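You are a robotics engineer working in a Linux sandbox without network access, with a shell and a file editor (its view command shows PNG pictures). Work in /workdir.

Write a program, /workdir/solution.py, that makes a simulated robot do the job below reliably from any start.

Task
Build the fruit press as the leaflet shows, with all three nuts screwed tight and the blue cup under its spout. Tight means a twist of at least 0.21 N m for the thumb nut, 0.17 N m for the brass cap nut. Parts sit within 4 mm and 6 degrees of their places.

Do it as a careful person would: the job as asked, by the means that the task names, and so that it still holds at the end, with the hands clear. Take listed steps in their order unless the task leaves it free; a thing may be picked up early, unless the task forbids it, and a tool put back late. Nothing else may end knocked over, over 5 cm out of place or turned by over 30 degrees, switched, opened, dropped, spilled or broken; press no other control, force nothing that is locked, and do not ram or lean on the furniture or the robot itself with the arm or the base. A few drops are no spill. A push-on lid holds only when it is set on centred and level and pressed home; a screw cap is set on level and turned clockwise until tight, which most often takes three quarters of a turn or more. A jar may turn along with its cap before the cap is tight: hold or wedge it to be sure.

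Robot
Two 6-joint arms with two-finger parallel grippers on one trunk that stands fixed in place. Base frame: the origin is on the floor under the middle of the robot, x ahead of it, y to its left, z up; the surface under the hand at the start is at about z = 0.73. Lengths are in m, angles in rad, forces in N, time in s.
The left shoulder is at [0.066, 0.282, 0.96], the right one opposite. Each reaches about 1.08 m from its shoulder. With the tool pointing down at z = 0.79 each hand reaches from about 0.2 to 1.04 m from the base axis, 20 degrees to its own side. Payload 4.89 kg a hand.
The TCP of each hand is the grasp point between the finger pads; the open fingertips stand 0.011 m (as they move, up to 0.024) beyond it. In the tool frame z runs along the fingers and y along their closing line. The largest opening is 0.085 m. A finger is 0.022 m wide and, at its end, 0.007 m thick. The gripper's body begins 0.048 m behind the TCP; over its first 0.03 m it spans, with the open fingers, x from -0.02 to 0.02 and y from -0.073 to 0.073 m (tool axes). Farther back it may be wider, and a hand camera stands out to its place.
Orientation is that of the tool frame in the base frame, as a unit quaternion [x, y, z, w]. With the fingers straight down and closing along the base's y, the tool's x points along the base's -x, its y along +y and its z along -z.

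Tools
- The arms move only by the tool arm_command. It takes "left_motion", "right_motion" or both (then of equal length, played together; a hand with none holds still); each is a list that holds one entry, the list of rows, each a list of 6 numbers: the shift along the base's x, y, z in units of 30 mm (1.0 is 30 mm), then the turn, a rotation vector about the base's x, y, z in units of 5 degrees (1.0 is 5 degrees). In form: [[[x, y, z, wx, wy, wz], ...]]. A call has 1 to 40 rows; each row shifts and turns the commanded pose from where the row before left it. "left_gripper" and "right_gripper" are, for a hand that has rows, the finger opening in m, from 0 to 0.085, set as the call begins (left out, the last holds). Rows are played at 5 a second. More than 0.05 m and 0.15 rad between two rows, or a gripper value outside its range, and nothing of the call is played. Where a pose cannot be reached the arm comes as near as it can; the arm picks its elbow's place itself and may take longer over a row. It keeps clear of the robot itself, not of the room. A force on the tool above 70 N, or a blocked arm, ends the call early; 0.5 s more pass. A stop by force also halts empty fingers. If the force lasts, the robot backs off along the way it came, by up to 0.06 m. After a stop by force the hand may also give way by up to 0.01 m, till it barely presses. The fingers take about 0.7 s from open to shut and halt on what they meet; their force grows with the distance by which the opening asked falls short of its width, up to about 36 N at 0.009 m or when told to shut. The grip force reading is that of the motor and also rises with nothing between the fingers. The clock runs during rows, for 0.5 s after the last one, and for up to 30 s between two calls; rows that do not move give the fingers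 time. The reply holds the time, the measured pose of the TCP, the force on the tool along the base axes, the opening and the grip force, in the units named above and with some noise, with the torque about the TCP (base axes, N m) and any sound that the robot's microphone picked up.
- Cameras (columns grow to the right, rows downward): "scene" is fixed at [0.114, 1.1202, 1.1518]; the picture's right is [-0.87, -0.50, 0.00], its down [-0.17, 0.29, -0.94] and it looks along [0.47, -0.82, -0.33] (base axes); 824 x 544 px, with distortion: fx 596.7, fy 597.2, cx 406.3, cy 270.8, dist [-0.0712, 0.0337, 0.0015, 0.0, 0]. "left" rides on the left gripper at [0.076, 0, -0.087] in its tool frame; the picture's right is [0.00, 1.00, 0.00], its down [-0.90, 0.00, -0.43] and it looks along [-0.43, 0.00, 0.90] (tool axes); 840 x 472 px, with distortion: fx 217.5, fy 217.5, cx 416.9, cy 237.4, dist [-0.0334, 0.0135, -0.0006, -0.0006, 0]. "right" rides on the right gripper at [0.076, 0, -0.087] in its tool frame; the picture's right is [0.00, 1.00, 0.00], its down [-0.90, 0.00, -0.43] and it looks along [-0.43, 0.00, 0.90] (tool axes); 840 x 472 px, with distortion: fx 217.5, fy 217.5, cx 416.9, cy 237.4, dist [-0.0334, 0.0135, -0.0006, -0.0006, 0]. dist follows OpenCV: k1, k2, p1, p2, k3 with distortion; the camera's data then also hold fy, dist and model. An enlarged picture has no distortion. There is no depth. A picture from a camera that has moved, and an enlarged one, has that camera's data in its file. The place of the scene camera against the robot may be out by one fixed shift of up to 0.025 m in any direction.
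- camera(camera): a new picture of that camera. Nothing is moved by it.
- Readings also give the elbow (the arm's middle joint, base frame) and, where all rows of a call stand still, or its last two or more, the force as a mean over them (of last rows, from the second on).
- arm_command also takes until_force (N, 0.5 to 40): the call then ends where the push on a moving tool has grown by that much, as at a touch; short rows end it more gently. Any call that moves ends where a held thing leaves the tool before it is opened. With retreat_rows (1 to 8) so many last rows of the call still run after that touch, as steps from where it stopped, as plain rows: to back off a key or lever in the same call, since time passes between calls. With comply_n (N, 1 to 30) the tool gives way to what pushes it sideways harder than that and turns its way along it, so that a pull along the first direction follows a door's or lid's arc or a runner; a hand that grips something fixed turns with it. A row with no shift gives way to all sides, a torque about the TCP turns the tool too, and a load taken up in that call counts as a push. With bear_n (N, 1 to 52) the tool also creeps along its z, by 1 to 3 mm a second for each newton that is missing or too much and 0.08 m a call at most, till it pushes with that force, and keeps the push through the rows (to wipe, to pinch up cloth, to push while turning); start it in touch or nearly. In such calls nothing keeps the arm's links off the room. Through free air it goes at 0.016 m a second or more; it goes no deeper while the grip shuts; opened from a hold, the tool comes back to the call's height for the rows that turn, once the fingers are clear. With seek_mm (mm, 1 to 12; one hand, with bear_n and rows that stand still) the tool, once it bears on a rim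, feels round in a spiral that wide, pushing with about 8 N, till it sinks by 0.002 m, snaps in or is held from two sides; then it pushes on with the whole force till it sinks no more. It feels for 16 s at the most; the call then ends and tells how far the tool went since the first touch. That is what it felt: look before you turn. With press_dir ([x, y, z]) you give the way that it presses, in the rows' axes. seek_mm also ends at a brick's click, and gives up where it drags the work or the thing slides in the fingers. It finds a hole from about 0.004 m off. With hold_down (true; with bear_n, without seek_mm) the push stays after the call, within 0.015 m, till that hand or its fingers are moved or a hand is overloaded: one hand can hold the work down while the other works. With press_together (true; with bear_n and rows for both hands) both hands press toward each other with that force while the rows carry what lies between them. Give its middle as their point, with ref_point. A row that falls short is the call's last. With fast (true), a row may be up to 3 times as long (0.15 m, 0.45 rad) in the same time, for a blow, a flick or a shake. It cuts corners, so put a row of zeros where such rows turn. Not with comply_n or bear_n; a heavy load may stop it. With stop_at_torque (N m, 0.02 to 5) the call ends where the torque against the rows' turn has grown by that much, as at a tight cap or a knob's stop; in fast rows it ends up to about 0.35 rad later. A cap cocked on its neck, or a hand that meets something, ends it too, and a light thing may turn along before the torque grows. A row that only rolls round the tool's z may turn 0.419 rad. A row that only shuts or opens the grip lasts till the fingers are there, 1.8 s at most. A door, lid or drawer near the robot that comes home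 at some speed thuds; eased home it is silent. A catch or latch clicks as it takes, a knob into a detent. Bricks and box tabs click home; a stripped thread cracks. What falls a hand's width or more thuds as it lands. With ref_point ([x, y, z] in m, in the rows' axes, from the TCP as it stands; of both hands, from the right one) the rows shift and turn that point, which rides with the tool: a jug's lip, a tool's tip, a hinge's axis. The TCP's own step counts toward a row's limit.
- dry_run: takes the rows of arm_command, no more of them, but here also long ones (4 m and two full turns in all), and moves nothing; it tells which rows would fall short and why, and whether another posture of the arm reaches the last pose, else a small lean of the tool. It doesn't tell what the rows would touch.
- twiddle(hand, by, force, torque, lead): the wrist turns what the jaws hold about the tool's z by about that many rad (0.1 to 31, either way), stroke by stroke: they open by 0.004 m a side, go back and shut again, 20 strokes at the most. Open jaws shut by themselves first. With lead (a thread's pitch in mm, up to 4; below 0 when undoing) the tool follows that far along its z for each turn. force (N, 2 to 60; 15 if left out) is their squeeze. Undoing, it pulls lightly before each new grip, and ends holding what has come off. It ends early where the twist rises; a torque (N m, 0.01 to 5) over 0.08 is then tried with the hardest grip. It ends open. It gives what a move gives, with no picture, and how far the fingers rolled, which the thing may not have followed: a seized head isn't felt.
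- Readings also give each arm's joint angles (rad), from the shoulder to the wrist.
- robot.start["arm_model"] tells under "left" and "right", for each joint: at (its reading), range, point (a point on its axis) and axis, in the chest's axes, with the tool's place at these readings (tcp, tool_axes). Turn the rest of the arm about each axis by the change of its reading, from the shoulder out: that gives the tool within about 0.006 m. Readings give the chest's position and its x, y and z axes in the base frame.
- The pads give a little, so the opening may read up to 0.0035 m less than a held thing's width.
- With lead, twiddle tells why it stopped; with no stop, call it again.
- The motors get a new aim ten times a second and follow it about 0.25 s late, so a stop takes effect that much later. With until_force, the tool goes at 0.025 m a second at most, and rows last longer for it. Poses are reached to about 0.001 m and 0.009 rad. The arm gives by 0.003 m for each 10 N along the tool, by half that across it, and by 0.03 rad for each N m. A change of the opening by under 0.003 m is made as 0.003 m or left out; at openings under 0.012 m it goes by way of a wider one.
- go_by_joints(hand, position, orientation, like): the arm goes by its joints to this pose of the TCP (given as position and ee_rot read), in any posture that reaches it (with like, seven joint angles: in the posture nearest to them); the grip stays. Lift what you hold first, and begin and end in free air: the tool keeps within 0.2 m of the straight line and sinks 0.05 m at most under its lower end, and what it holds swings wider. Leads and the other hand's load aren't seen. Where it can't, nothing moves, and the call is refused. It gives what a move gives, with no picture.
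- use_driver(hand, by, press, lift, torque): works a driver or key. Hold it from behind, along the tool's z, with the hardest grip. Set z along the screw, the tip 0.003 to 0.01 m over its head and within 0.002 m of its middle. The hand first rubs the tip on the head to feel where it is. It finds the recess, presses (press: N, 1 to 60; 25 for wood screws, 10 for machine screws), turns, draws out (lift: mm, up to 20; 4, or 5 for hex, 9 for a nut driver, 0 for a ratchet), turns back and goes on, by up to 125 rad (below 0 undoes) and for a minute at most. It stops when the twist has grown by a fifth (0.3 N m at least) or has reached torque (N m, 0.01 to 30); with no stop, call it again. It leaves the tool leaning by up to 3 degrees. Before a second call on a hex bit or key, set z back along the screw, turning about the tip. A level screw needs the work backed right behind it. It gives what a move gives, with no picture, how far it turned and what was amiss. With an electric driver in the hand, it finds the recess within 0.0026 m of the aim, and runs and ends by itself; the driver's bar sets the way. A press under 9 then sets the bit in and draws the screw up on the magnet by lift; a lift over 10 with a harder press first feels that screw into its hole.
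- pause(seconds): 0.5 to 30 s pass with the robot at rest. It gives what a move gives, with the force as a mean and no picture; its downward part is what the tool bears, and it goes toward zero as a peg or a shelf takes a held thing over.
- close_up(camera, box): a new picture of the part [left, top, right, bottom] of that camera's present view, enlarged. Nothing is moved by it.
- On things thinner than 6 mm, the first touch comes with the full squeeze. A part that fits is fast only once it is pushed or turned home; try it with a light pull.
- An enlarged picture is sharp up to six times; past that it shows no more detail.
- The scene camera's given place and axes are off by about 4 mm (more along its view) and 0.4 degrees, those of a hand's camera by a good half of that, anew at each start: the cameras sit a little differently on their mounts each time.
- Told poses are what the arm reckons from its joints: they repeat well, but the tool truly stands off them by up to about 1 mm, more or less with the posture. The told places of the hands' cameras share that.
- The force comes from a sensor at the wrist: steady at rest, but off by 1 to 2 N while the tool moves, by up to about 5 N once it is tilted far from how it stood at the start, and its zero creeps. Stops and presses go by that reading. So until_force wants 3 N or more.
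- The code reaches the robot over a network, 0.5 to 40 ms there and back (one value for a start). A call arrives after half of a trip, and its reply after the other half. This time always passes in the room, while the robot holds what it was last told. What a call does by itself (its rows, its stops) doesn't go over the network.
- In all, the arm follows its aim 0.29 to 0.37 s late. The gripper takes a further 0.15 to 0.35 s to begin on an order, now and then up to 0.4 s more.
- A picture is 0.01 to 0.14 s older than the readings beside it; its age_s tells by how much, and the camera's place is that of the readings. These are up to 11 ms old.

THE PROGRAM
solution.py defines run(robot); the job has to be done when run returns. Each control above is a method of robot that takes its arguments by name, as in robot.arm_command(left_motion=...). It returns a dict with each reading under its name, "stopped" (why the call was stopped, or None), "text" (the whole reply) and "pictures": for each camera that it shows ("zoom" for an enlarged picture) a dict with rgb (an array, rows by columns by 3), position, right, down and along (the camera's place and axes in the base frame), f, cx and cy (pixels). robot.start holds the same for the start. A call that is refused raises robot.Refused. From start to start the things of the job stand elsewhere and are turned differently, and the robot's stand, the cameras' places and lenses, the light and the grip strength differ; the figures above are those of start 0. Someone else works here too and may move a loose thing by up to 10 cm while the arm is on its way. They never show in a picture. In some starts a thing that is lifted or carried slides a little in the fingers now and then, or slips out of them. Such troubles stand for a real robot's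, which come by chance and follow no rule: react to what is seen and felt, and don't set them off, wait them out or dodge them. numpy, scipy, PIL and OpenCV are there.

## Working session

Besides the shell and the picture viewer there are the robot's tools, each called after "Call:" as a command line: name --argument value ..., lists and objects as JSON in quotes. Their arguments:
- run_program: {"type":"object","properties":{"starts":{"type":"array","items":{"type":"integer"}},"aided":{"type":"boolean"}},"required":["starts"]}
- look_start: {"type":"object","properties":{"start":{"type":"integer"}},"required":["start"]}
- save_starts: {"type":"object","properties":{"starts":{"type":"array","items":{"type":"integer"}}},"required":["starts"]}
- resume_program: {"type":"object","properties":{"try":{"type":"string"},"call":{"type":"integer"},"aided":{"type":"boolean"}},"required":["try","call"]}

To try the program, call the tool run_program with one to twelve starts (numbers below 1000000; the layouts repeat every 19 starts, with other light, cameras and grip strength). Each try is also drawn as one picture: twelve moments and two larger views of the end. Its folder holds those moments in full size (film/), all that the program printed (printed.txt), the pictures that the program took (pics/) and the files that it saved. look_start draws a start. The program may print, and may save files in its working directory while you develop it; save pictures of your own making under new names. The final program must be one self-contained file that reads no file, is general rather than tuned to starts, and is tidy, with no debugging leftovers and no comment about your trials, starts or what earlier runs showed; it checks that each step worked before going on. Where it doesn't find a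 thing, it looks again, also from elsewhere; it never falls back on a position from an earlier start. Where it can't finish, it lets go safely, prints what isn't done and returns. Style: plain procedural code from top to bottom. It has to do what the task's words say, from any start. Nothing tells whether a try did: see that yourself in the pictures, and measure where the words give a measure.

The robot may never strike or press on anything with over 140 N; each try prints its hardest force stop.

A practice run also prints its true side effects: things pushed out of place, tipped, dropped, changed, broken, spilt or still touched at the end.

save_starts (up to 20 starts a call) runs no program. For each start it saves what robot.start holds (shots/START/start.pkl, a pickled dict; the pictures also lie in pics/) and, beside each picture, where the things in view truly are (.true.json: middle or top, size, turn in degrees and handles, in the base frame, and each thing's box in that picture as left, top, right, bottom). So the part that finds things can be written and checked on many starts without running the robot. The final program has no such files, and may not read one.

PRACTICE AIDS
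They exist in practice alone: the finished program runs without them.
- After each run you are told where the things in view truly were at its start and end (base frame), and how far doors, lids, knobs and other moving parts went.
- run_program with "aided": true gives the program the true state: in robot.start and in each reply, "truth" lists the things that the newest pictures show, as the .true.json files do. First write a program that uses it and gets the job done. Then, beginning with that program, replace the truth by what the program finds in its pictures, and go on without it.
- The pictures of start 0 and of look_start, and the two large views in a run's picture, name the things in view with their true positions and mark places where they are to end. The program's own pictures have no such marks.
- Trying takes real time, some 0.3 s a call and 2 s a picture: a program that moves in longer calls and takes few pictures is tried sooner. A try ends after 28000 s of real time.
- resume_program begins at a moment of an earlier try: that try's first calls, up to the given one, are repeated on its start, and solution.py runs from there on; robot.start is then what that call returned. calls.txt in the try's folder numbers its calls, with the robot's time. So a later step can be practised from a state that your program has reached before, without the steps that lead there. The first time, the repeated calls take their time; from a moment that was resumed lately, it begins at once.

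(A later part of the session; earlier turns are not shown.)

```bash
cd /workdir && cat src/40_room* src/45_motion* src/50_find*
```

```text
# ---------------------------------------------------------------- room for the arms

DOWN = np.diag([-1.0, 1.0, -1.0, 1.0])
MAP_CELL, MAP_CORNER, MAP_SIZE = 0.002, np.array([0.0, -0.8]), (600, 900)
UPPER_ARM, FOREARM, LINK_RADIUS = 0.425, 0.392, 0.064
BALL = lathe([(np.sin(a), -np.cos(a)) for a in (0.15, 0.4, 0.65, 0.9, 1.15, 1.5)], sides=17)


def cells(points):
    """Rows and columns of these points on the maps."""
    column, row = np.clip(np.round((points[:, :2] - MAP_CORNER) / MAP_CELL), 0, np.subtract(MAP_SIZE, 1)).T
    return row.astype(np.int32), column.astype(np.int32)


def disc(radius):
    return cv2.getStructuringElement(cv2.MORPH_ELLIPSE, (2 * round(radius / MAP_CELL) + 1,) * 2)


def height_map(margin, *without):
    """The top of everything that is known to stand on the table, widened by margin."""
    things = tuple((name, T.tobytes()) for name, T in WORLD.items() if name not in without)
    return drawn_map(things, STATE["table"], margin)


@lru_cache(12)
def drawn_map(things, table, margin):
    heights = np.full(MAP_SIZE[::-1], table, np.float32)
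    solids = [apply(np.frombuffer(T).reshape(4, 4), solid) for name, T in things for solid in model_of(name)["solids"]]
    for corners in sorted(solids, key=lambda c: c[:, 2].max()):
        cv2.fillConvexPoly(heights, cv2.convexHull(np.c_[cells(corners)[::-1]]), float(corners[:, 2].max()))
    return cv2.dilate(heights, disc(margin))


@lru_cache(None)
def hand_points(width_mm):
    """Points all over the surface of the gripper and its camera, in the tool frame."""
    points = []
    for model in (hand_shape(width_mm), CAMERA_BODY):
        for corners, (planes, _, _) in zip(model["solids"], model["bodies"]):
            axes = [np.linspace(a, b, int((b - a) / 0.005) + 2) for a, b in zip(corners.min(0), corners.max(0))]
            grid = np.stack(np.meshgrid(*axes), -1).reshape(-1, 3)
            depth = -(grid @ planes[:, :3].T + planes[:, 3]).max(1)
            points += [corners, grid[(depth > -1e-6) & (depth < 0.003)]]
    return np.vstack(points)


def heading(hand, point):
    """The direction of the arm's plane while its wrist is over this point."""
    d = point[:2] - BASE[hand][:2]
    return np.arctan2(d[1], d[0]) + SIDE[hand] * np.arcsin(min(1, 0.134 / norm(d)))


def posture(hand, T):
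    """The tool's lean (a rotation vector) and roll, both against the arm's heading."""
    M = frame(yaw=-heading(hand, T[:3, 3] - 0.242 * T[:3, 2])) @ T @ DOWN
    return turn_between(frame(yaw=yaw_of(M)), M), yaw_of(M)


def arm_points(hand, T, spare=0.003):
    """Points on the underside of wrist and forearm, or None if the pose is not within reach with this to spare."""
    centre = T[:3, 3] - 0.242 * T[:3, 2]
    ahead, left, up = frame(yaw=heading(hand, centre))[:3, :3].T
    axis = np.cross(T[:3, 2], left)
    inner = centre - 0.1 * axis / norm(axis)
    outer = inner + 0.127 * SIDE[hand] * left
    r, h = (outer - BASE[hand]) @ ahead, (outer - BASE[hand]) @ up
    span = np.hypot(r, h)
    lean, roll = posture(hand, T)
    if not 0.16 < span < UPPER_ARM + FOREARM - spare or abs(roll) > 2.9 - norm(lean) / 2:
        return None
    if any(norm((T[:3, 3] - base)[:2]) < (0.23 if side == hand else 0.34) for side, base in BASE.items()):
        return None
    rise = np.arctan2(h, r) + np.arccos((UPPER_ARM ** 2 + span ** 2 - FOREARM ** 2) / (2 * UPPER_ARM * span))
    elbow = BASE[hand] + UPPER_ARM * (np.cos(rise) * ahead + np.sin(rise) * up)
    line = np.vstack([np.linspace(centre, inner, 8), np.linspace(inner, outer, 10)]
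                     + [np.linspace(outer, elbow, 28) + out * SIDE[hand] * left for out in (-0.01, 0.02)])
    return (line[:, None] + BALL * (LINK_RADIUS + STATE["wary"])).reshape(-1, 3)


def headroom(hand, T, width, heights, load=None):
    """The least height of arm, hand and load (name, pose in the tool) over the map; -inf if out of reach."""
    arm = arm_points(hand, T)
    if arm is None:
        return -np.inf
    points = [arm, apply(T, hand_points(round(width * 1000)))]
    if load:
        points.append(apply(T @ load[1], np.vstack([model_of(load[0])[key] for key in ("points", "corners")])))
    points = np.vstack(points)
    return (points[:, 2] - heights[cells(points)]).min()


def poses_between(hand, start, goal):
    """Poses along the straight line, with the roll kept inside the wrist's range."""
    (lean0, roll0), (lean1, roll1) = posture(hand, start), posture(hand, goal)
    wrist0, wrist1 = (T[:3, 3] - 0.242 * T[:3, 2] for T in (start, goal))
    turn = abs(roll1 - roll0 + heading(hand, wrist1) - heading(hand, wrist0)) + norm(lean1 - lean0)
    count = int(max(apart(start, goal) / 0.035, turn / 0.125)) + 1
    return [frame(start[:3, 3] + s * (goal - start)[:3, 3], heading(hand, wrist0 + s * (wrist1 - wrist0)))
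            @ twist(np.r_[0, 0, 0, lean0 + s * (lean1 - lean0)]) @ frame(yaw=roll0 + s * (roll1 - roll0)) @ DOWN
            for s in np.linspace(0, 1, count + 1)]


def route(hand, start, goal, width, load=None, margins=(0.024, 0.018, 0.012)):
    """Poses that rise from start, pass over everything and end straight above goal; None if there are none."""
    line = poses_between(hand, start, goal)
    for margin in margins:
        heights = height_map(margin)
        lifts = np.zeros(len(line))
        for _ in range(2):
            lifts += [np.clip(1.5 * margin - 0.011 - headroom(hand, shifted(T, dz=dz), width, heights, load), 0, 1)
                      for T, dz in zip(line, lifts)]
        least = lifts + [T[2, 3] for T in line]
        z = np.minimum(np.maximum.accumulate(least), np.maximum.accumulate(least[::-1])[::-1])
        z = np.maximum(z, np.maximum(np.r_[z[1:], 0], np.r_[0, z[:-1]]))
        choices = [[shifted(T, dz=height - T[2, 3]) for height in np.linspace(high, low, 6)]
                   for T, high, low in zip(line, z, least)]
        poses = [next((T for T in choice if arm_points(hand, T) is not None), None) for choice in choices]
        if all(T is not None for T in poses):
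            return poses
    return None


# ---------------------------------------------------------------- moving and looking

STILL = [0.0] * 6


def call(control, **arguments):
    reply = getattr(STATE["robot"], control)(**arguments)
    READINGS.update(reply)
    return reply


def tool(hand):
    T = frame(READINGS[hand + "_position"])
    T[:3, :3] = Rotation.from_quat(READINGS[hand + "_ee_rot"]).as_matrix()
    return T


def opening(hand):
    return float(np.clip(READINGS[hand + "_width"], 0, OPEN))


def squeezed(name):
    """The opening that is asked for to hold this part; the thin cup gets less than the full squeeze."""
    return 0.052 if name == "cup" else 0.0


def pointing_down(hand, position, roll=0.0):
    return frame(position, heading(hand, np.array(position)) + roll) @ DOWN


def rows_between(start, goal, pace):
    shift, turn = (goal - start)[:3, 3], turn_between(start, goal)
    count = int(max(norm(shift) / pace, norm(turn) / 0.145)) + 1
    return [[float(v) for v in np.r_[shift / 0.03, turn / np.radians(5)] / count]] * count


def play(hand, rows, width=None, **options):
    """Plays the rows, keeps track of the commanded pose, and returns the reason if they were stopped."""
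    if width is not None:
        options[hand + "_gripper"] = float(width)
    for k in range(0, len(rows), 40):
        stopped = call("arm_command", **{hand + "_motion": [rows[k:k + 40]]}, **options)["stopped"]
        steps = np.array(rows[k:k + 40]) * np.repeat([0.03, np.radians(5)], 3)
        if stopped:
            way = steps[:, :3].sum(0)
            steps *= (tool(hand) - AIM[hand])[:3, 3] @ way / max(way @ way, 1e-9)
        for step in steps:
            AIM[hand] = frame(AIM[hand][:3, 3]) @ twist(step) @ frame(-AIM[hand][:3, 3]) @ AIM[hand]
        free = norm(READINGS[hand + "_wrist_force"]) < 6
        if norm((tool(hand) - AIM[hand])[:3, 3]) > 0.002 or norm(turn_between(tool(hand), AIM[hand])) > 0.02:
            AIM[hand] = tool(hand) if stopped or free else AIM[hand]
        elif free and not stopped and steps.any():
            AIM[hand][:3, 3] += (tool(hand) - AIM[hand])[:3, 3] / 2
        if hand in HELD and ("left the tool" in (stopped or "") or opening(hand) < squeezed(HELD[hand][0]) + 0.0008):
            name, hold = HELD.pop(hand)
            LOST[name] = (tool(hand) @ hold)[:2, 3]
            raise Setback(f"the {kind_of(name)} is not in the fingers any more")
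        if "blocked" in (stopped or ""):
            STATE["wary"] = min(STATE["wary"] + 0.01, 0.02)
        if stopped:
            return stopped
    return None


def glide(hand, goal, pace=0.02, **options):
    """Goes straight to the goal, by at most pace a row."""
    return play(hand, rows_between(AIM[hand], goal, pace) + [STILL] * (1 + ("until_force" in options)), **options)


def rise(hand, height, pace=0.02):
    return glide(hand, shifted(AIM[hand], dz=height), pace)


def set_fingers(hand, width):
    play(hand, [STILL] * 2, width)


def travel(hand, goal, width=None):
    """Goes over everything to the goal, where the fingers have this opening."""
    if width is not None and width < opening(hand) - 0.002:
        set_fingers(hand, width)
    start = AIM[hand]
    poses = route(hand, start, goal, opening(hand), HELD.get(hand))
    if poses is None:
        via = pointing_down(hand, BASE[hand] + (0.42, -0.15 * SIDE[hand], 0.2))
        legs = [route(hand, a, b, opening(hand), HELD.get(hand)) for a, b in ((start, via), (via, goal))]
        if not all(legs):
            raise Setback(f"the {hand} arm has no way there")
        poses = legs[0] + legs[1]
    rows = rows_between(start, poses[0], 0.035) + [STILL] * int(poses[0][2, 3] > start[2, 3] + 0.02)
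    for a, b in zip(poses, poses[1:]):
        rows += rows_between(a, b, 0.048)
    rows += [STILL] * int(poses[-1][2, 3] > goal[2, 3] + 0.02) + rows_between(poses[-1], goal, 0.035) + [STILL] * 2
    stopped = play(hand, rows)
    if not stopped and norm((tool(hand) - goal)[:3, 3]) > 0.002:
        stopped = glide(hand, goal)
    if stopped or norm((tool(hand) - goal)[:3, 3]) > 0.006:
        raise Setback(f"the {hand} arm was held up on its way")
    if width is not None and width > opening(hand) + 0.002:
        set_fingers(hand, width)


def park(hand):
    home = pointing_down(hand, BASE[hand] + (0.34, 0.24 * SIDE[hand], 0.18))
    if apart(tool(hand), home) > 0.02:
        travel(hand, home)


def take_turn(hand):
    """Gets the other arm out of this one's way."""
    park(HANDS[hand == "left"])


def as_view(hand, picture):
    told = frame(picture["position"])
    told[:3, :3] = Rotation.from_matrix(np.c_[picture["right"], picture["down"], picture["along"]]).as_matrix()
    fingers = [(hand_shape(round(opening(hand) * 1000)), tool(hand))]
    return dict(picture, told=told, hand=hand, blurred={}, fields={}, fingers=fingers)


def look(hand, points):
    """A picture by the hand's camera, enlarged round these points."""
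    size = np.array(LENS[hand]["rgb"].shape[1::-1], float)
    uv = pixels(LENS[hand], tool(hand) @ CAMERA[hand] @ MOUNT[hand], points)
    low, high = np.clip(uv.min(0) - 10, 0, size), np.clip(uv.max(0) + 10, 0, size)
    half = size * np.clip(((high - low) / size).max(), 1 / 6, 1) / 2
    middle = np.clip((low + high) / 2, half, size - half)
    box = [int(round(v)) for v in np.r_[middle - half, middle + half]]
    return as_view(hand, call("close_up", camera=hand, box=box)["pictures"]["zoom"])


def look_at(hand, name, T):
    return look(hand, corners_of(name, T))


def around(point, radius, height=0.0):
    return point + rod(radius, 0, height, sides=12)


def look_over(hand, spot, radius, height=0.33, roll=None, aside=(0, 0), foot=0.0):
    """A picture of what stands on the level foot within radius of the spot, from as nearly above it as the arm gets."""
    take_turn(hand)
    heights = height_map(0.015)
    toward_base = (BASE[hand][:2] - spot) / norm(BASE[hand][:2] - spot)
    for back in np.arange(0, 0.25, 0.04):
        for lift in (0, 0.05, 0.1, 0.15):
            eye = np.r_[spot + aside + back * toward_base, STATE["table"] + foot + height + lift]
            T = frame(eye, 0 if roll is None else heading(hand, eye) + roll) @ frame((0.045, 0, 0)) @ DOWN
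            if headroom(hand, T, OPEN, heights, HELD.get(hand)) > 0.015:
                travel(hand, T, None if hand in HELD else OPEN)
                return look(hand, around(np.r_[spot, STATE["table"] + foot], radius, 0.06))
    raise Setback("a place is out of the arm's sight")


def feel_down(hand, depth, force=4.0):
    """Lowers the hand gently by up to depth and tells whether it touched."""
    return bool(glide(hand, shifted(AIM[hand], dz=-depth), 0.002, until_force=force))


def begin(robot):
    for record in (STATE, READINGS, WORLD, HELD, HOME, LOST, BUILT):
        record.clear()
    STATE.update(robot=robot, table=0.73, wary=0.0)
    READINGS.update(robot.start)
    for hand in HANDS:
        AIM[hand] = tool(hand)
        BASE[hand] = np.add(robot.start["chest position"], robot.start["arm_model"][hand]["point"][0])
        LENS[hand] = as_view(hand, robot.start["pictures"][hand])
        CAMERA[hand] = inv(tool(hand)) @ LENS[hand]["told"]
        MOUNT[hand] = np.eye(4)
        colours = LENS[hand]["rgb"].reshape(-1, 3)
        white = np.median(colours[colours[:, 2] >= np.percentile(colours[:, 2], 92)], 0)
        BALANCE[hand] = (white.mean() / white).astype(np.float32)


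# ---------------------------------------------------------------- finding the parts

ROUGH = (0.006, 0.006, 0, 0, 0, 0.1)
UPRIGHT = (0.004, 0.004, 0.003, 0, 0, 0.08)
FREE = (0.004, 0.004, 0.003, 0.05, 0.05, 0.08)
SURE, FOUND, LIKELY = 0.45, 0.35, 0.2
ASIDES = ((0, 0), (-0.03, 0.09), (-0.03, -0.09))
STATIONS = [(x, y) for x in (0, 0.18, -0.14) for y in (0.3, 0, -0.3, 0.5, -0.5)]


def hand_near(spot):
    return min(HANDS, key=lambda hand: norm(spot - BASE[hand][:2]))


def vacant(name, T):
    """Whether a part at this pose would stand clear of all the known ones; a fallen one may lie under the press."""
    corners = corners_of(name, T)
    points = (corners + corners.mean(0)) / 2
    low = name in LOST and corners[:, 2].max() < STATE["table"] + 0.05
    heights = height_map(0, name, "leaflet", *[other for other in ("stand", *BUILT) if low and other != "cup"])
    return (heights[cells(points)] > points[:, 2] + 0.003).mean() < 0.3


def sighting(view, name, spot, radius):
    """How convincing the best match for the part in this view is, and its pose."""
    model, others = model_of(name), scenery(name)
    best = (0.0, None)
    foot = STATE["table"] + (0 if name == "stand" else TRAY_TOP)
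    for T, value in search(view, model, spot, radius, foot, 3 if model["symmetry"] == 1 else 6):
        if value * 0.85 > best[0] and vacant(name, T):
            T = likeliest([view], model, T, nearby(model), others)
            if model["symmetry"] == 1:
                T = likeliest([view], model, T, turns(180), others)
            T, quality = fit([view], model, T, ROUGH, (0.005, 0.003, 0.0015, 0.001), others)
            shown = len(visible_edges(view, model, T, others)) / (len(visible_edges(view, model, T, ())) + 1e-6)
            if value * quality * shown > best[0] and vacant(name, T):
                best = (value * quality * shown, T)
    return best


def find(name, spots, seen=()):
    """Looks for a part in the views already taken, then from above one spot after the other."""
    WORLD.pop(name, None)
    best = (0.0, None)
    for k, (view, spot) in enumerate(list(seen) + [(None, spot) for spot in spots]):
        if best[0] > SURE or (best[0] > LIKELY and k >= max(len(seen), 2)):
            break
        try:
            view = view or look_over(hand_near(spot), spot, 0.19, roll=0.6 * (-1) ** k)
        except Setback:
            continue
        best = max(best, sighting(view, name, spot, 0.24), key=lambda match: match[0])
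    if best[0] < LIKELY:
        raise Setback(f"the {kind_of(name)} is nowhere to be seen")
    WORLD[name] = best[1]


def credit(views, name, T):
    """How far a pose can be believed: the part has room and support, is mostly in sight and has its own colour."""
    model = model_of(name)
    inside = apply(T, model["points"] - 0.0012 * (model["n1"] + model["n2"]))
    support = height_map(0.004, name, "leaflet")[cells(inside)].max()
    if not (STATE["table"] - 0.003 < corners_of(name, T)[:, 2].min() < support + 0.016 and vacant(name, T)):
        return 0.0
    colours, whole = [0.0], 0
    for view in views:
        uv = pixels(view, camera_of(view), inside[visible_edges(view, model, T, scenery(name))]).round().astype(int)
        column, row = np.clip(uv, 0, np.subtract(view["rgb"].shape[1::-1], 1)).T
        colours += list(coloured(view["rgb"] * BALANCE[view["hand"]], model["colour"])[row, column])
        whole += outer_edges(model, apply(inv(T), camera_of(view)[:3, 3])).sum()
    return min(1, np.mean(colours) / 0.6) * min(1, len(colours) / whole / 0.7)


def poses_about(name, T):
    """The part's resting poses, turned every way, with its middle where the pose T has it."""
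    middle = model_of(name)["points"].mean(0)
    poses = [turn @ rest for rest in rests_of(name) for turn in turns(18 if abs(rest[2, 2]) < 0.99 else 1)]
    return [frame(apply(T, middle) - apply(pose, middle)) @ pose for pose in poses]


def leaders(views, name, fits):
    """(value, pose) of the best three fits that differ, best first."""
    best = []
    for value, T in sorted(((quality * credit(views, name, T), T) for T, quality in fits), key=lambda m: -m[0]):
        if len(best) < 3 and all(norm((T - other)[:3, 2:] * (1, 60)) > 0.5 for _, other in best):
            best.append((value, T))
    return best


def identify(views, name, places, guesses=()):
    """The leading poses of a part that lies any way up at one of these places (middle, radius, foot)."""
    model, others = model_of(name), scenery(name)
    matches = [match for rest in rests_of(name) for middle, radius, foot in places
               for match in search(views[0], model, middle, radius, STATE["table"] + foot, 10, rest)]
    guesses = list(guesses) + [T for T, _ in sorted(matches, key=lambda match: -match[1])]
    fits = [tumble(views, model, T, others) for T in guesses[:14]]
    fits += [polish(views, model, T, others, [0]) for T in guesses]
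    fits += [polish(views, model, pose, others, [0]) for _, T in leaders(views, name, fits)[:2]
             for pose in poses_about(name, T)]
    fits = [polish(views, model, T, others, (0.7, 0.4)) for _, T in leaders(views, name, fits)]
    return leaders(views, name, fits)


def recover(name, near):
    """Finds a part that has fallen or been moved, from high over one spot after the other and then from close by."""
    corners, stand = model_of(name)["corners"], WORLD.get("stand", np.eye(4))[:2, 3]
    size = norm(corners - corners.mean(0), axis=1).max()
    spots = [near + 0.22 * np.array([0.87 * i, j + i % 2 / 2]) for i in range(-2, 3) for j in range(-3, 4)]
    best = (0.0, None)
    for k, spot in enumerate(sorted(spots, key=lambda spot: norm(spot - near))[:19]):
        if best[0] > (SURE if k < 4 else FOUND):
            break
        if norm(spot - near) > 0.01 and not 0.25 < spot[0] < 0.95:
            continue
        try:
            views = [look_over(hand_near(spot), spot, 0.17, 0.3, aside=aside) for aside in ASIDES]
            feet = [PLATE_TOP / 1000] + [WORLD[other][2, 3] + model_of(other)["level"] - STATE["table"]
                                         for other in ("floor", "hoop") if other in BUILT]
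            places = [(spot, 0.15, TRAY_TOP)] + [(stand, 0.12, foot) for foot in feet if norm(spot - stand) < 0.2]
            rough = [T for value, T in identify(views, name, places) if value > LIKELY]
            keep("wide" + name, views, [(model_of(name), T) for T in rough[:1]], scenery(name))
            if not rough:
                continue
            middle = apply(rough[0], corners.mean(0))[:2]
            foot = max(0, apply(rough[0], corners)[:, 2].min() - STATE["table"])
            views = [look_over(hand_near(middle), middle, size + 0.01, 0.1 + size, aside=aside, foot=foot)
                     for aside in ASIDES]
        except Setback:
            continue
        matches = identify(views, name, [(middle, 0.02, foot)], rough)
        keep("close" + name, views, [(model_of(name), matches[0][1])], scenery(name))
        note("  identified", name, *["%.2f t%.0f" % (q, np.degrees(tilt_of(T))) for q, T in matches[:6]], (middle, foot, rough, views))
        best = max(best, matches[0], key=lambda match: match[0])
    if best[0] < FOUND:
        raise Setback(f"the {kind_of(name)} is nowhere to be seen")
    WORLD[name] = best[1]


def stations():
    return [WORLD["stand"][:2, 3] + offset for offset in STATIONS]


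def calibrate(hand, name, spots):
    """Views a level thing from above the spots with the wrist rolled, and fits the camera's mount to it."""
    take_turn(hand)
    model = model_of(name)
    for _ in range(3):
        groups = []
        for spot, roll in spots:
            point = apply(WORLD[name], np.divide(spot, 1000))
            travel(hand, pointing_down(hand, point + (0, 0, 0.06), roll), 0.06)
            groups.append([look(hand, around(point - (0, 0, 0.05), 0.014, 0.05)), look_at(hand, name, WORLD[name])])
        MOUNT[hand] = np.eye(4)
        start = frame(np.r_[WORLD[name][:2, 3], STATE["table"] + TRAY_TOP * (name != "stand")], yaw_of(WORLD[name]))
        views = sum(groups, [])
        (T,), _ = fit_all(views, [(model, start)], (0.01, 0.01, 0, 0, 0, 0.05), FAR, mount=hand)
        if min(score(group, model, T) for group in groups) > 0.4:
            WORLD[name] = T
            return views
        MOUNT[hand] = np.eye(4)
        find(name, [WORLD[name][:2, 3]])
    raise Setback(f"the {hand} camera could not be calibrated")


def find_stand():
    """Finds the stand, feels its height, calibrates the left camera on it and tells which side has the gap."""
    middle = np.array([0.55, 0.15])
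    value, T = max((sighting(LENS[hand], "stand", middle, 0.4) for hand in HANDS), key=lambda match: match[0])
    if value > SURE:
        WORLD["stand"] = T
    else:
        find("stand", [middle + offset for offset in STATIONS])
    take_turn("left")
    across = wrap(yaw_of(WORLD["stand"]) + np.pi / 2, np.pi)
    travel("left", frame(apply(WORLD["stand"], (0, 0, PLATE_TOP / 1000 + 0.045)), across) @ DOWN, 0)
    if not feel_down("left", 0.05):
        raise Setback("the stand's plate was not felt")
    STATE["table"] = tool("left")[2, 3] - fingertip(0) - PLATE_TOP / 1000
    STATE["squeeze"] = 1.22 * READINGS["left_gripper_force"]
    rise("left", 0.02)
    views = calibrate("left", "stand", [((x, 0, STUD_TOP), roll) for x, roll in (
        (POST_X, -2.3), (POST_X, -0.7), (POST_X, 0.9), (-POST_X, 2.3), (-POST_X, 0))])
    WORLD["stand"] = max((WORLD["stand"] @ frame(yaw=a) for a in (0, np.pi)), key=lambda T: score(views, RING_BACK, T))


def survey():
    """Finds every part, and calibrates the right camera on the staves."""
    for hand in HANDS:
        if tool(hand)[2, 3] < STATE["table"] + 0.25:
            rise(hand, STATE["table"] + 0.3 - tool(hand)[2, 3])
    WORLD.clear()
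    find_stand()
    left, middle, right = stations()[:3]
    seen = [(look_over("left", spot, 0.19), spot) for spot in (middle, left)][::-1]
    seen.append((look_over("right", right, 0.19), right))
    for name in ("cup", "floor", "hoop", "pan", "plunger"):
        find(name, stations(), seen)
    behind = max(corners_of(name, WORLD[name])[:, 0].max() for name in WORLD if name != "stand")
    WORLD["leaflet"] = frame((behind + 0.04, left[1], STATE["table"]))
    for name in ("rack", "crossbar"):
        find(name, stations(), seen[::-1])
    calibrate("right", "rack", [((0, 35, 88), -2.2), ((0, 35, 88), 0), ((0, -35, 88), 2.2), ((56, -35, 88), 0.8)])
    rack = WORLD.pop("rack")
    for k, (x, y) in enumerate(RACK):
        WORLD[f"stave {k}"] = WORLD[f"holder {k}"] = rack @ frame((x / 1000, y / 1000, 0))
    for name in ("crossbar", "handwheel", "cap nut", "thumb nut 0", "thumb nut 1"):
        find(name, stations(), seen[::-1])
    HOME.update((name, T) for name, T in WORLD.items() if name != "leaflet")
```

```bash
cd /workdir && cat src/55_handle*
```

```text
# ---------------------------------------------------------------- taking parts and setting them down

# kind: the grip's offset along the part's y, the fingertips' height, the opening, the width (mm), the turn (degrees)
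GRIPS = {
    "stand": (82, 71.5, 26, 8.3, 0),
    "cup": (0, 36, 76, 57, 0),
    "pan": (75.4, 5.5, 16, 5.7, 0),
    "floor": (-57.6, 15.2, 11, 5.7, 0),
    "stave": (0, 66, 22, 9, 0),
    "hoop": (52.7, 10, 26, 17.3, 0),
    "plunger": (0, 68, 48, 32, 0),
    "crossbar": (0, 74, 26, 10.6, 45),
    "thumb nut": (0, 6, 44, 29.8, 0),
    "handwheel": (0, 3.5, 46, 34.7, 45),
    "cap nut": (0, 4, 39, 24.8, 0),
}
# kind: the height (mm) on its axis at which a fallen part is taken, and the opening and width for closing along its x
ACROSS = {"cup": (44, 76, 57), "stave": (76, 34, 24), "plunger": (62, 48, 32), "crossbar": (43, 34, 14.4),
          "thumb nut": (13.5, 44, 29.8), "cap nut": (8.5, 39, 24.8)}
LET_GO_ABOVE = {"pan": 0.005, "hoop": 0.005}  # a finger meets the stand's ring or a stave before the part is down
STOPS_ABOVE = {"pan": 0.005, "stave": 0.004, "hoop": 0.011, "thumb nut": 0.007, "handwheel": 0.001, "cap nut": 0.005}
NEARLY = 3.5  # up to this misfit a part is corrected where it is
THREADS = {"thumb nut": (1.25, 0.30), "cap nut": (1.0, 0.25)}  # pitch (mm) and tightening torque (N m)


def widths_of(name, grip=np.eye(4)):
    """The opening for reaching round the part, and its width in the grip."""
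    kind = kind_of(name)
    return np.divide(ACROSS[kind][1:] if kind in ACROSS and abs(grip[0, 1]) > 0.9 else GRIPS[kind][2:4], 1000)


def grips_of(name):
    """The tool's poses for the grip, in the part's frame.

    The pan is taken between two of its lugs. A finger gets only 6 mm into a slot of the floor; leaning outward puts
    the other one lower on the wall, by as much as lets the squeeze balance the floor's weight. The crossbar is taken
    by the square on its screw. On flat faces the hand may slant, to add to its reach or to keep off a post."""
    y, tip, _, width, turn = GRIPS[kind_of(name)]
    lean = np.clip((165 / STATE["squeeze"] - 3) / 17, 0.07, 0.24) if name == "floor" else 0
    slants = {"crossbar": (0, 0.26, -0.26), "stave": (0, 0.2, -0.2)}.get(kind_of(name), (0,))
    return [at(degrees=bearing) @ at(0, y, tip - 14.5 * lean) @ twist((0, 0, 0, lean, 0, 0))
            @ at(0, 0, 11 * abs(slant), turn + flip) @ twist((0, 0, 0, 0, slant, 0))
            @ at(z=1000 * fingertip(width / 1000)) @ DOWN
            for bearing in {"pan": (-36, 36), "crossbar": (0, 90)}.get(name, (0,))
            for flip in (0, 180) for slant in slants]


def cross_grips(name, inset):
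    """Grips for a fallen part, slanted against its axis, which passes by inset (mm) inside a corner of the pads."""
    stave, grips = kind_of(name) == "stave", []
    places = [(ACROSS[kind_of(name)][0], slant) for slant in (45, 55, 35, 25, 65, 90, 115, 125, 135, 145, 155)]
    places += [(height, 90) for height in (44, 60) if stave]
    for turn, (height, slant), side, flip in product((90, 0) if stave else (90,), places, (1, -1), (0, 180)):
        tip = 1000 * fingertip(widths_of(name, at(degrees=turn))[1])
        grips.append(at(z=height, degrees=turn) @ twist((0, 0, 0, 0, np.radians(slant), 0))
                     @ at(side * (11 - inset), 0, tip - inset, flip) @ DOWN)
    return grips


def equal_turns(name):
    return turns(1 if name == "stand" else model_of(name)["symmetry"] or 24)


def equal_poses(name, T):
    return [T @ turn for turn in equal_turns(name)]


def hover_height(name):
    """How far above its grip the hand waits while it looks."""
    return model_of(name)["corners"][:, 2].max() - GRIPS[kind_of(name)][1] / 1000 + 0.022


def raised(T):
    return bool(T[2, 3] > STATE["table"] + 0.05)


def fallen(name):
    return kind_of(name) in ACROSS and tilt_of(WORLD[name]) > 0.5


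def in_press(name, T):
    """Whether the pose is at or just over one of the part's places in the press."""
    places = [WORLD[support] @ place for kind, support, place, _, _ in leaflet_steps()
              if kind == kind_of(name) and support in WORLD]
    return raised(T) and any(tilt_of(T) < 0.3 and apart(T, P) < 0.012 and T[2, 3] < P[2, 3] + 0.04 for P in places)


def grip_pose(name, T, grip):
    return shifted(T @ grip, dz=LET_GO_ABOVE[name]) if name in LET_GO_ABOVE and in_press(name, T) else T @ grip


def backed(goal, T, distance):
    """The tool's pose on its way in to the goal: along the axis of a part at T, or from above if that lies down."""
    return shifted(goal, *distance * (T[:3, 2] if 0.06 < tilt_of(T) < 0.7 else np.array([0, 0, 1])))


def ranked(hand, name, poses, grip, lift):
    """(cost, index) of the part's poses at which this grip has room, the easiest first."""
    wide, narrow = widths_of(name, grip)
    without = [name] + list(BUILT) * in_press(name, poses[0])
    options = []
    for k, pose in enumerate(poses):
        T, bottom = grip_pose(name, pose, grip), corners_of(name, pose)[:, 2].min()
        if T[2, 2] > -0.45 or apply(T, hand_points(round(narrow * 1000)))[:, 2].min() < bottom + 0.0007:
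            continue
        if arm_points(hand, shifted(T, dz=lift), 0.01) is None:
            continue
        tight = [headroom(hand, T, wide, height_map(margin, *without)) < 0 for margin in (0.002, 0.005, 0.012)]
        if not tight[0] and (tilt_of(pose) < 0.15 or headroom(hand, T, 0, height_map(0, *without)) > -0.002):
            lean, roll = posture(hand, T)
            stretched = arm_points(hand, shifted(T, dz=lift), 0.03) is None
            cost = abs(roll - STATE["roll"]) + 12 * norm(lean) + 3 * tight[1] + 1.5 * tight[2] + 4 * stretched
            options.append((cost, k))
    return sorted(options)


def plan(hand, name, start, goals, entry, grips=None):
    """The easiest way for this hand from start to one of the goals: (cost, pose, grip, the goal's index) or None."""
    sources = equal_poses(name, start)
    ways = []
    for grip in grips or grips_of(name):
        picks = ranked(hand, name, sources, grip, hover_height(name))
        places = ranked(hand, name, goals, grip, entry + 0.025) if picks else []
        ways += [(a + b, sources[i], grip, j) for a, i in picks[:2] for b, j in places[:2]]
    for cost, source, grip, j in sorted(ways, key=lambda way: way[0]):
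        if route(hand, shifted(source @ grip, dz=0.03), shifted(goals[j] @ grip, dz=entry + 0.025),
                 widths_of(name, grip)[1], (name, inv(grip)), margins=(0.018,)):
            return cost, source, grip, j
    return None


def viewpoints(hand, name, hover):
    """A pose beside the hover, if there is room for one, and the hover itself."""
    heights, width = height_map(0.015), widths_of(name)[0]
    for T in [shifted(hover @ frame((0, y, 0)), dz=dz) for dz in (0.05, 0.1, 0.15, 0.02) for y in (0.07, -0.07)]:
        if headroom(hand, T, width, heights) > 0.015 and arm_points(hand, T, 0.012) is not None:
            if route(hand, hover, T, width, margins=(0.018,)):
                return [T, hover]
    return [hover]


def refit(views, model, T, slack, others):
    """The fit from T or, if that is clearly better, from the likeliest pose near it; and its score."""
    close = fit(views, model, T, slack, NEAR, others)
    wide = fit(views, model, likeliest(views, model, T, nearby(model), others), slack, FAR, others)
    return wide if wide[1] > close[1] + 0.04 else close


def relocate(name, T):
    """Records a part's new pose, and takes along what is built on it."""
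    move = T @ inv(WORLD[name])
    WORLD[name] = T
    for other, support in BUILT.items():
        if support == name and other != "cup":
            relocate(other, move @ WORLD[other])


def lose(name):
    """Marks a part as one that has to be looked for anew."""
    LOST[name] = apply(WORLD.pop(name), model_of(name)["corners"].mean(0))[:2]


def measure(hand, name, T, stops):
    """Views the part, thought to be at T, from these stops, and records its pose; it is lost if it is not there."""
    model, others = model_of(name), scenery(name)
    views = []
    for stop in stops:
        if norm(stop - AIM[hand]) > 0.01:
            travel(hand, stop)
        views.append(look_at(hand, name, T))
    found, quality = refit(views, model, T, FREE, others)
    if raised(T) and quality < SURE:
        askew = tumble(views, model, T, others)
        found, quality = askew if askew[1] > quality + 0.08 else (found, quality)
    note("  measured", name, _mm(T, found), quality, "z", (found[2, 3] - STATE["table"]) * 1000)
    if tilt_of(found) * model["corners"][:, 0].max() < 0.001:
        found, quality = fit(views, model, frame(found[:3, 3], yaw_of(found)), UPRIGHT, NEAR[1:], others)
        note("  levelled", _mm(T, found), quality)
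    keep("m" + name, views, [(model, found)], others)
    if quality < FOUND or score(views[-1:], model, found, others) < 0.8 * FOUND:
        lose(name)
        raise Setback(f"the {kind_of(name)} is not where it should be")
    WORLD[name] = found
    return found


def grasp(hand, name, goal):
    """Goes down round the part to the tool pose goal, and takes hold of it."""
    T = WORLD[name]
    wide, narrow = widths_of(name, inv(T) @ goal)
    glide(hand, backed(goal, T, hover_height(name) - 0.017))
    deeper, pace = (0.001, 0.0012) if name == "floor" else (0.0, 0.004)
    glide(hand, backed(goal, T, -deeper), pace, until_force=4)
    note("  at grip", _mm(goal, tool(hand)))
    if tool(hand)[2, 3] > goal[2, 3] + 0.003:
        glide(hand, backed(goal, T, hover_height(name)))
        raise Setback(f"the fingers did not get round the {kind_of(name)}")
    set_fingers(hand, squeezed(name))
    if abs(opening(hand) - narrow + 0.001) > 0.0035:
        set_fingers(hand, wide)
        glide(hand, backed(goal, T, hover_height(name)), 0.01)
        raise Setback(f"the fingers did not close well on the {kind_of(name)}")
    HELD[hand] = (name, frame((inv(tool(hand)) @ goal)[:3, 3] * (1, 0, 1)) @ inv(goal) @ WORLD.pop(name))


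def pick(hand, name, source, grip):
    """Looks at the part once more and takes hold of it."""
    take_turn(hand)
    stops = viewpoints(hand, name, backed(source @ grip, source, hover_height(name)))
    travel(hand, stops[0], widths_of(name, grip)[0])
    T = measure(hand, name, source, stops)
    if not ranked(hand, name, [T], grip, 0.02):
        raise Setback(f"the {kind_of(name)} needs another grip")
    if not raised(T) and tilt_of(T) < 0.1:
        HOME[name] = T
    grasp(hand, name, grip_pose(name, T, grip))


def measure_hold(hand):
    """Finds anew how the part sits in the fingers, where it may have slid or sagged."""
    name, hold = HELD[hand]
    model, before, others = model_of(name), tool(hand) @ hold, scenery()
    views = [look(hand, np.vstack([apply(shifted(before, dz=dz), model["corners"]) for dz in (0, -0.008)]))]
    pinch = inv(hold) @ frame((0, 0, 0.015))
    sag = 0.06 * (GRIPS[kind_of(name)][0] != 0)
    slack = (0.001, 0.001, 0.003, sag, 0.05, 0.04 * (kind_of(name) != "stave"))
    slides = [pinch @ twist((0, 0, dz, rx, ry, 0)) @ inv(pinch) for dz in np.arange(-2, 13) * 0.001
              for rx in np.unique(np.arange(-7, 8) * sag / 2) for ry in np.arange(-4, 5) * 0.035]
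    fits = [fit(views, model, before, np.minimum(slack, [0.0005] * 3 + [0.005] * 3), NEAR[1:], others, pinch),
            fit(views, model, before, slack, NEAR, others, pinch),
            fit(views, model, likeliest(views, model, before, slides, others, 0.0007), slack, NEAR, others, pinch)]
    T = fits[np.argmax([quality - doubt for (_, quality), doubt in zip(fits, (0, 0.04, 0.08))])][0]
    note("  hold", _mm(before, T), *[q for _, q in fits])
    HELD[hand] = (name, inv(tool(hand)) @ T)
    keep("hold" + name, views, [(model, tool(hand) @ HELD[hand][1])], others)


def carry(hand, T):
    """Brings the held part to this pose and sees how it sits in the fingers there."""
    travel(hand, T @ inv(HELD[hand][1]))
    measure_hold(hand)


def lower(hand, T, entry):
    """Lowers the held part to the pose T till it bears; tells how far above T it has stopped."""
    name, hold = HELD[hand]
    goal = T @ inv(hold)
    mouth = WORLD["hoop"] if name == "plunger" and raised(T) else T
    for height in (entry + 0.012, entry + 0.004):
        if tool(hand)[2, 3] > goal[2, 3] + height:
            glide(hand, shifted(goal, *(mouth - T)[:2, 3], height))
    glide(hand, shifted(goal, dz=-0.006), 0.003, until_force=10 if raised(T) and name != "hoop" else 4)
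    note("  down", _mm(goal, tool(hand)))
    return tool(hand)[2, 3] - goal[2, 3]


def let_go(hand):
    name, hold = HELD.pop(hand)
    WORLD[name] = tool(hand) @ hold
    set_fingers(hand, widths_of(name, inv(hold))[0])
    rise(hand, hover_height(name), 0.01)


def sight_support(hand, support, place):
    """Finds anew where the support is, while the held part hangs over its place on it."""
    name, hold = HELD[hand]
    corners = model_of(name)["corners"]
    foot = apply(WORLD[support] @ place, corners[corners[:, 2] < 0.025])
    views = [look_at(hand, support, WORLD[support]),
             look(hand, np.vstack([foot + offset for offset in rod(0.02, -0.01, 0.01, sides=4)]))]
    model, others = model_of(support), scenery(support) + [(model_of(name), tool(hand) @ hold)]
    T, quality = refit(views, model, WORLD[support], (0.002, 0.002, 0, 0, 0, 0.01), others)
    note("  support", support, _mm(WORLD[support], T), quality)
    keep("set" + name, views, [(model, T), others[-1]], others[:-1])
    if quality < 0.8 * FOUND:
        raise Setback(f"the {support} is not where it should be")
    relocate(support, T)


def set_on(hand, support, place, entry):
    """Lowers the held part to its place, which is given in the support's frame."""
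    name = HELD[hand][0]
    for x, y in ((0, 0), (0, 0), (1, 0), (-1, 0), (0, 1), (0, -1)):
        carry(hand, shifted(WORLD[support] @ place, dz=entry + 0.025))
        if name != "cup":
            sight_support(hand, support, place)
        if lower(hand, WORLD[support] @ place @ at(x, y), entry) < STOPS_ABOVE.get(kind_of(name), 0) + 0.0025:
            return
    raise Setback(f"the {kind_of(name)} does not go down to its place")


def misfit(name, T, goal):
    """How far the part is off, as a share of what the task allows; a raised edge counts as well."""
    corners = model_of(name)["corners"]
    middle = (0, 0, corners[:, 2].max() / 2)
    lifted = (apply(T, corners) - apply(frame(goal[:3, 3], yaw_of(T)), corners))[:, 2].max()
    angle = norm(turn_between(T, goal)) if model_of(name)["symmetry"] else tilt_of(T)
    return max(norm(apply(T, middle) - apply(goal, middle)) / 0.004, angle / np.radians(6), lifted / 0.005)


def regrip(hand, name):
    """Takes a part that is nearly in place again, by its highest side; returns the turn by which it then counts."""
    T = WORLD[name]
    ways = [(cost - 1000 * (T @ turn @ grip)[2, 3], turn, grip) for grip in grips_of(name)
            for cost, k in ranked(hand, name, equal_poses(name, T), grip, 0.03)
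            for turn in [equal_turns(name)[k]]]
    if not ways:
        raise Setback(f"the {kind_of(name)} cannot be taken again")
    _, turn, grip = min(ways, key=lambda way: way[0])
    target = grip_pose(name, T @ turn, grip)
    WORLD[name] = T @ turn
    travel(hand, shifted(target, dz=hover_height(name)), widths_of(name)[0])
    grasp(hand, name, target)
    return turn


def nudge(hand, name, goal):
    """Sets a part right that is nearly in place."""
    yaw = yaw_of(goal if model_of(name)["symmetry"] else WORLD[name])
    turn = regrip(hand, name)
    goal = frame(goal[:3, 3], yaw) @ turn
    rise(hand, 0.002)
    glide(hand, shifted(goal @ inv(HELD[hand][1]), dz=0.002), 0.003, until_force=10)
    lower(hand, goal, 0.01)
    let_go(hand)
    WORLD[name] = WORLD[name] @ inv(turn)


def seat_hoop(hand, name, goal):
    """With the shut fingers, presses the hoop's highest side down or, once it is down, draws it over from within."""
    T, goal = WORLD[name], frame(goal[:3, 3], yaw_of(WORLD[name]))
    high = max((apply(turn, (0.05, 0, 0.02)) for turn in turns(36)), key=lambda spot: apply(T, spot)[2])
    toward = np.arctan2(*(goal - T)[1::-1, 3])
    if (apply(T, high) - apply(goal, high))[2] > 0.002:
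        force, way = 30, [apply(T, high) + (0, 0, dz) for dz in (0.004, -0.0015)]
        way += [apply(goal, high) + (0, 0, dz) for dz in (-0.0015, -0.0135)]
    else:
        force, way = 8, apply(frame(goal[:3, 3], toward), [(0.022, 0, 0.015), (0.0356, 0, 0.015)])
    roll = wrap(toward - heading(hand, way[0]), np.pi)
    first = pointing_down(hand, way[0] + (0, 0, fingertip(0)), roll)
    poses = [shifted(first, *(point - way[0])) for point in way]
    travel(hand, shifted(first, dz=0.03), 0)
    if not glide(hand, first, 0.004, until_force=6):
        rows = sum((rows_between(a, b, 0.0015) for a, b in zip([AIM[hand]] + poses[1:], poses[1:])), [])
        play(hand, rows + [STILL] * 3, until_force=force)
    note("  pressed", force, _mm(poses[-1], tool(hand)), READINGS[hand + "_wrist_force"])
    rise(hand, 0.045, 0.008)


def settle(hand, name, goal):
    """Looks how the part has come to rest, and corrects it until it sits well within what is allowed."""
    for allowed in (0.55, 0.6, 0.7, 0.8, 0.9):
        error = misfit(name, measure(hand, name, goal, viewpoints(hand, name, AIM[hand])[::-1]), goal)
        note("  misfit", name, error)
        if error < allowed:
            WORLD[name] = frame(np.r_[WORLD[name][:2, 3], goal[2, 3]], yaw_of(WORLD[name]))
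            return
        if error > NEARLY or allowed == 0.9:
            break
        (seat_hoop if name == "hoop" else nudge)(hand, name, goal)
    raise Setback(f"the {kind_of(name)} has not come to rest in its place")


def twiddle(hand, pitch, torque):
    """Turns a nut on, or off with a pitch below 0, until something stops it; returns what did."""
    for _ in range(5):
        stopped = call("twiddle", hand=hand, by=31 * np.sign(pitch), force=25, torque=torque, lead=pitch)["stopped"]
        AIM[hand] = tool(hand)
        if stopped:
            break
    return stopped or ""


def screw(hand, name, goal):
    """Turns the held nut down until it is tight on its seat; one that binds on the way is taken off again."""
    _, hold = HELD.pop(hand)
    pitch, torque = THREADS[kind_of(name)]
    for _ in range(3):
        tight = "torque asked" in twiddle(hand, pitch, torque)
        HELD[hand] = (name, hold)
        let_go(hand)
        T = measure(hand, name, WORLD[name], viewpoints(hand, name, AIM[hand])[::-1])
        note("  nut", tight, _mm(goal, T))
        seated = apart(T, goal) < 0.003 and T[2, 3] < goal[2, 3] + 0.002
        if tight and seated:
            return
        if apart(T, goal) > 0.003:
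            break
        regrip(hand, name)
        _, hold = HELD.pop(hand)
        if tight:
            twiddle(hand, -pitch, 2 * torque)
            HELD[hand] = (name, hold)
            break
    raise Setback(f"the {kind_of(name)} has not come down tight on its seat")
```

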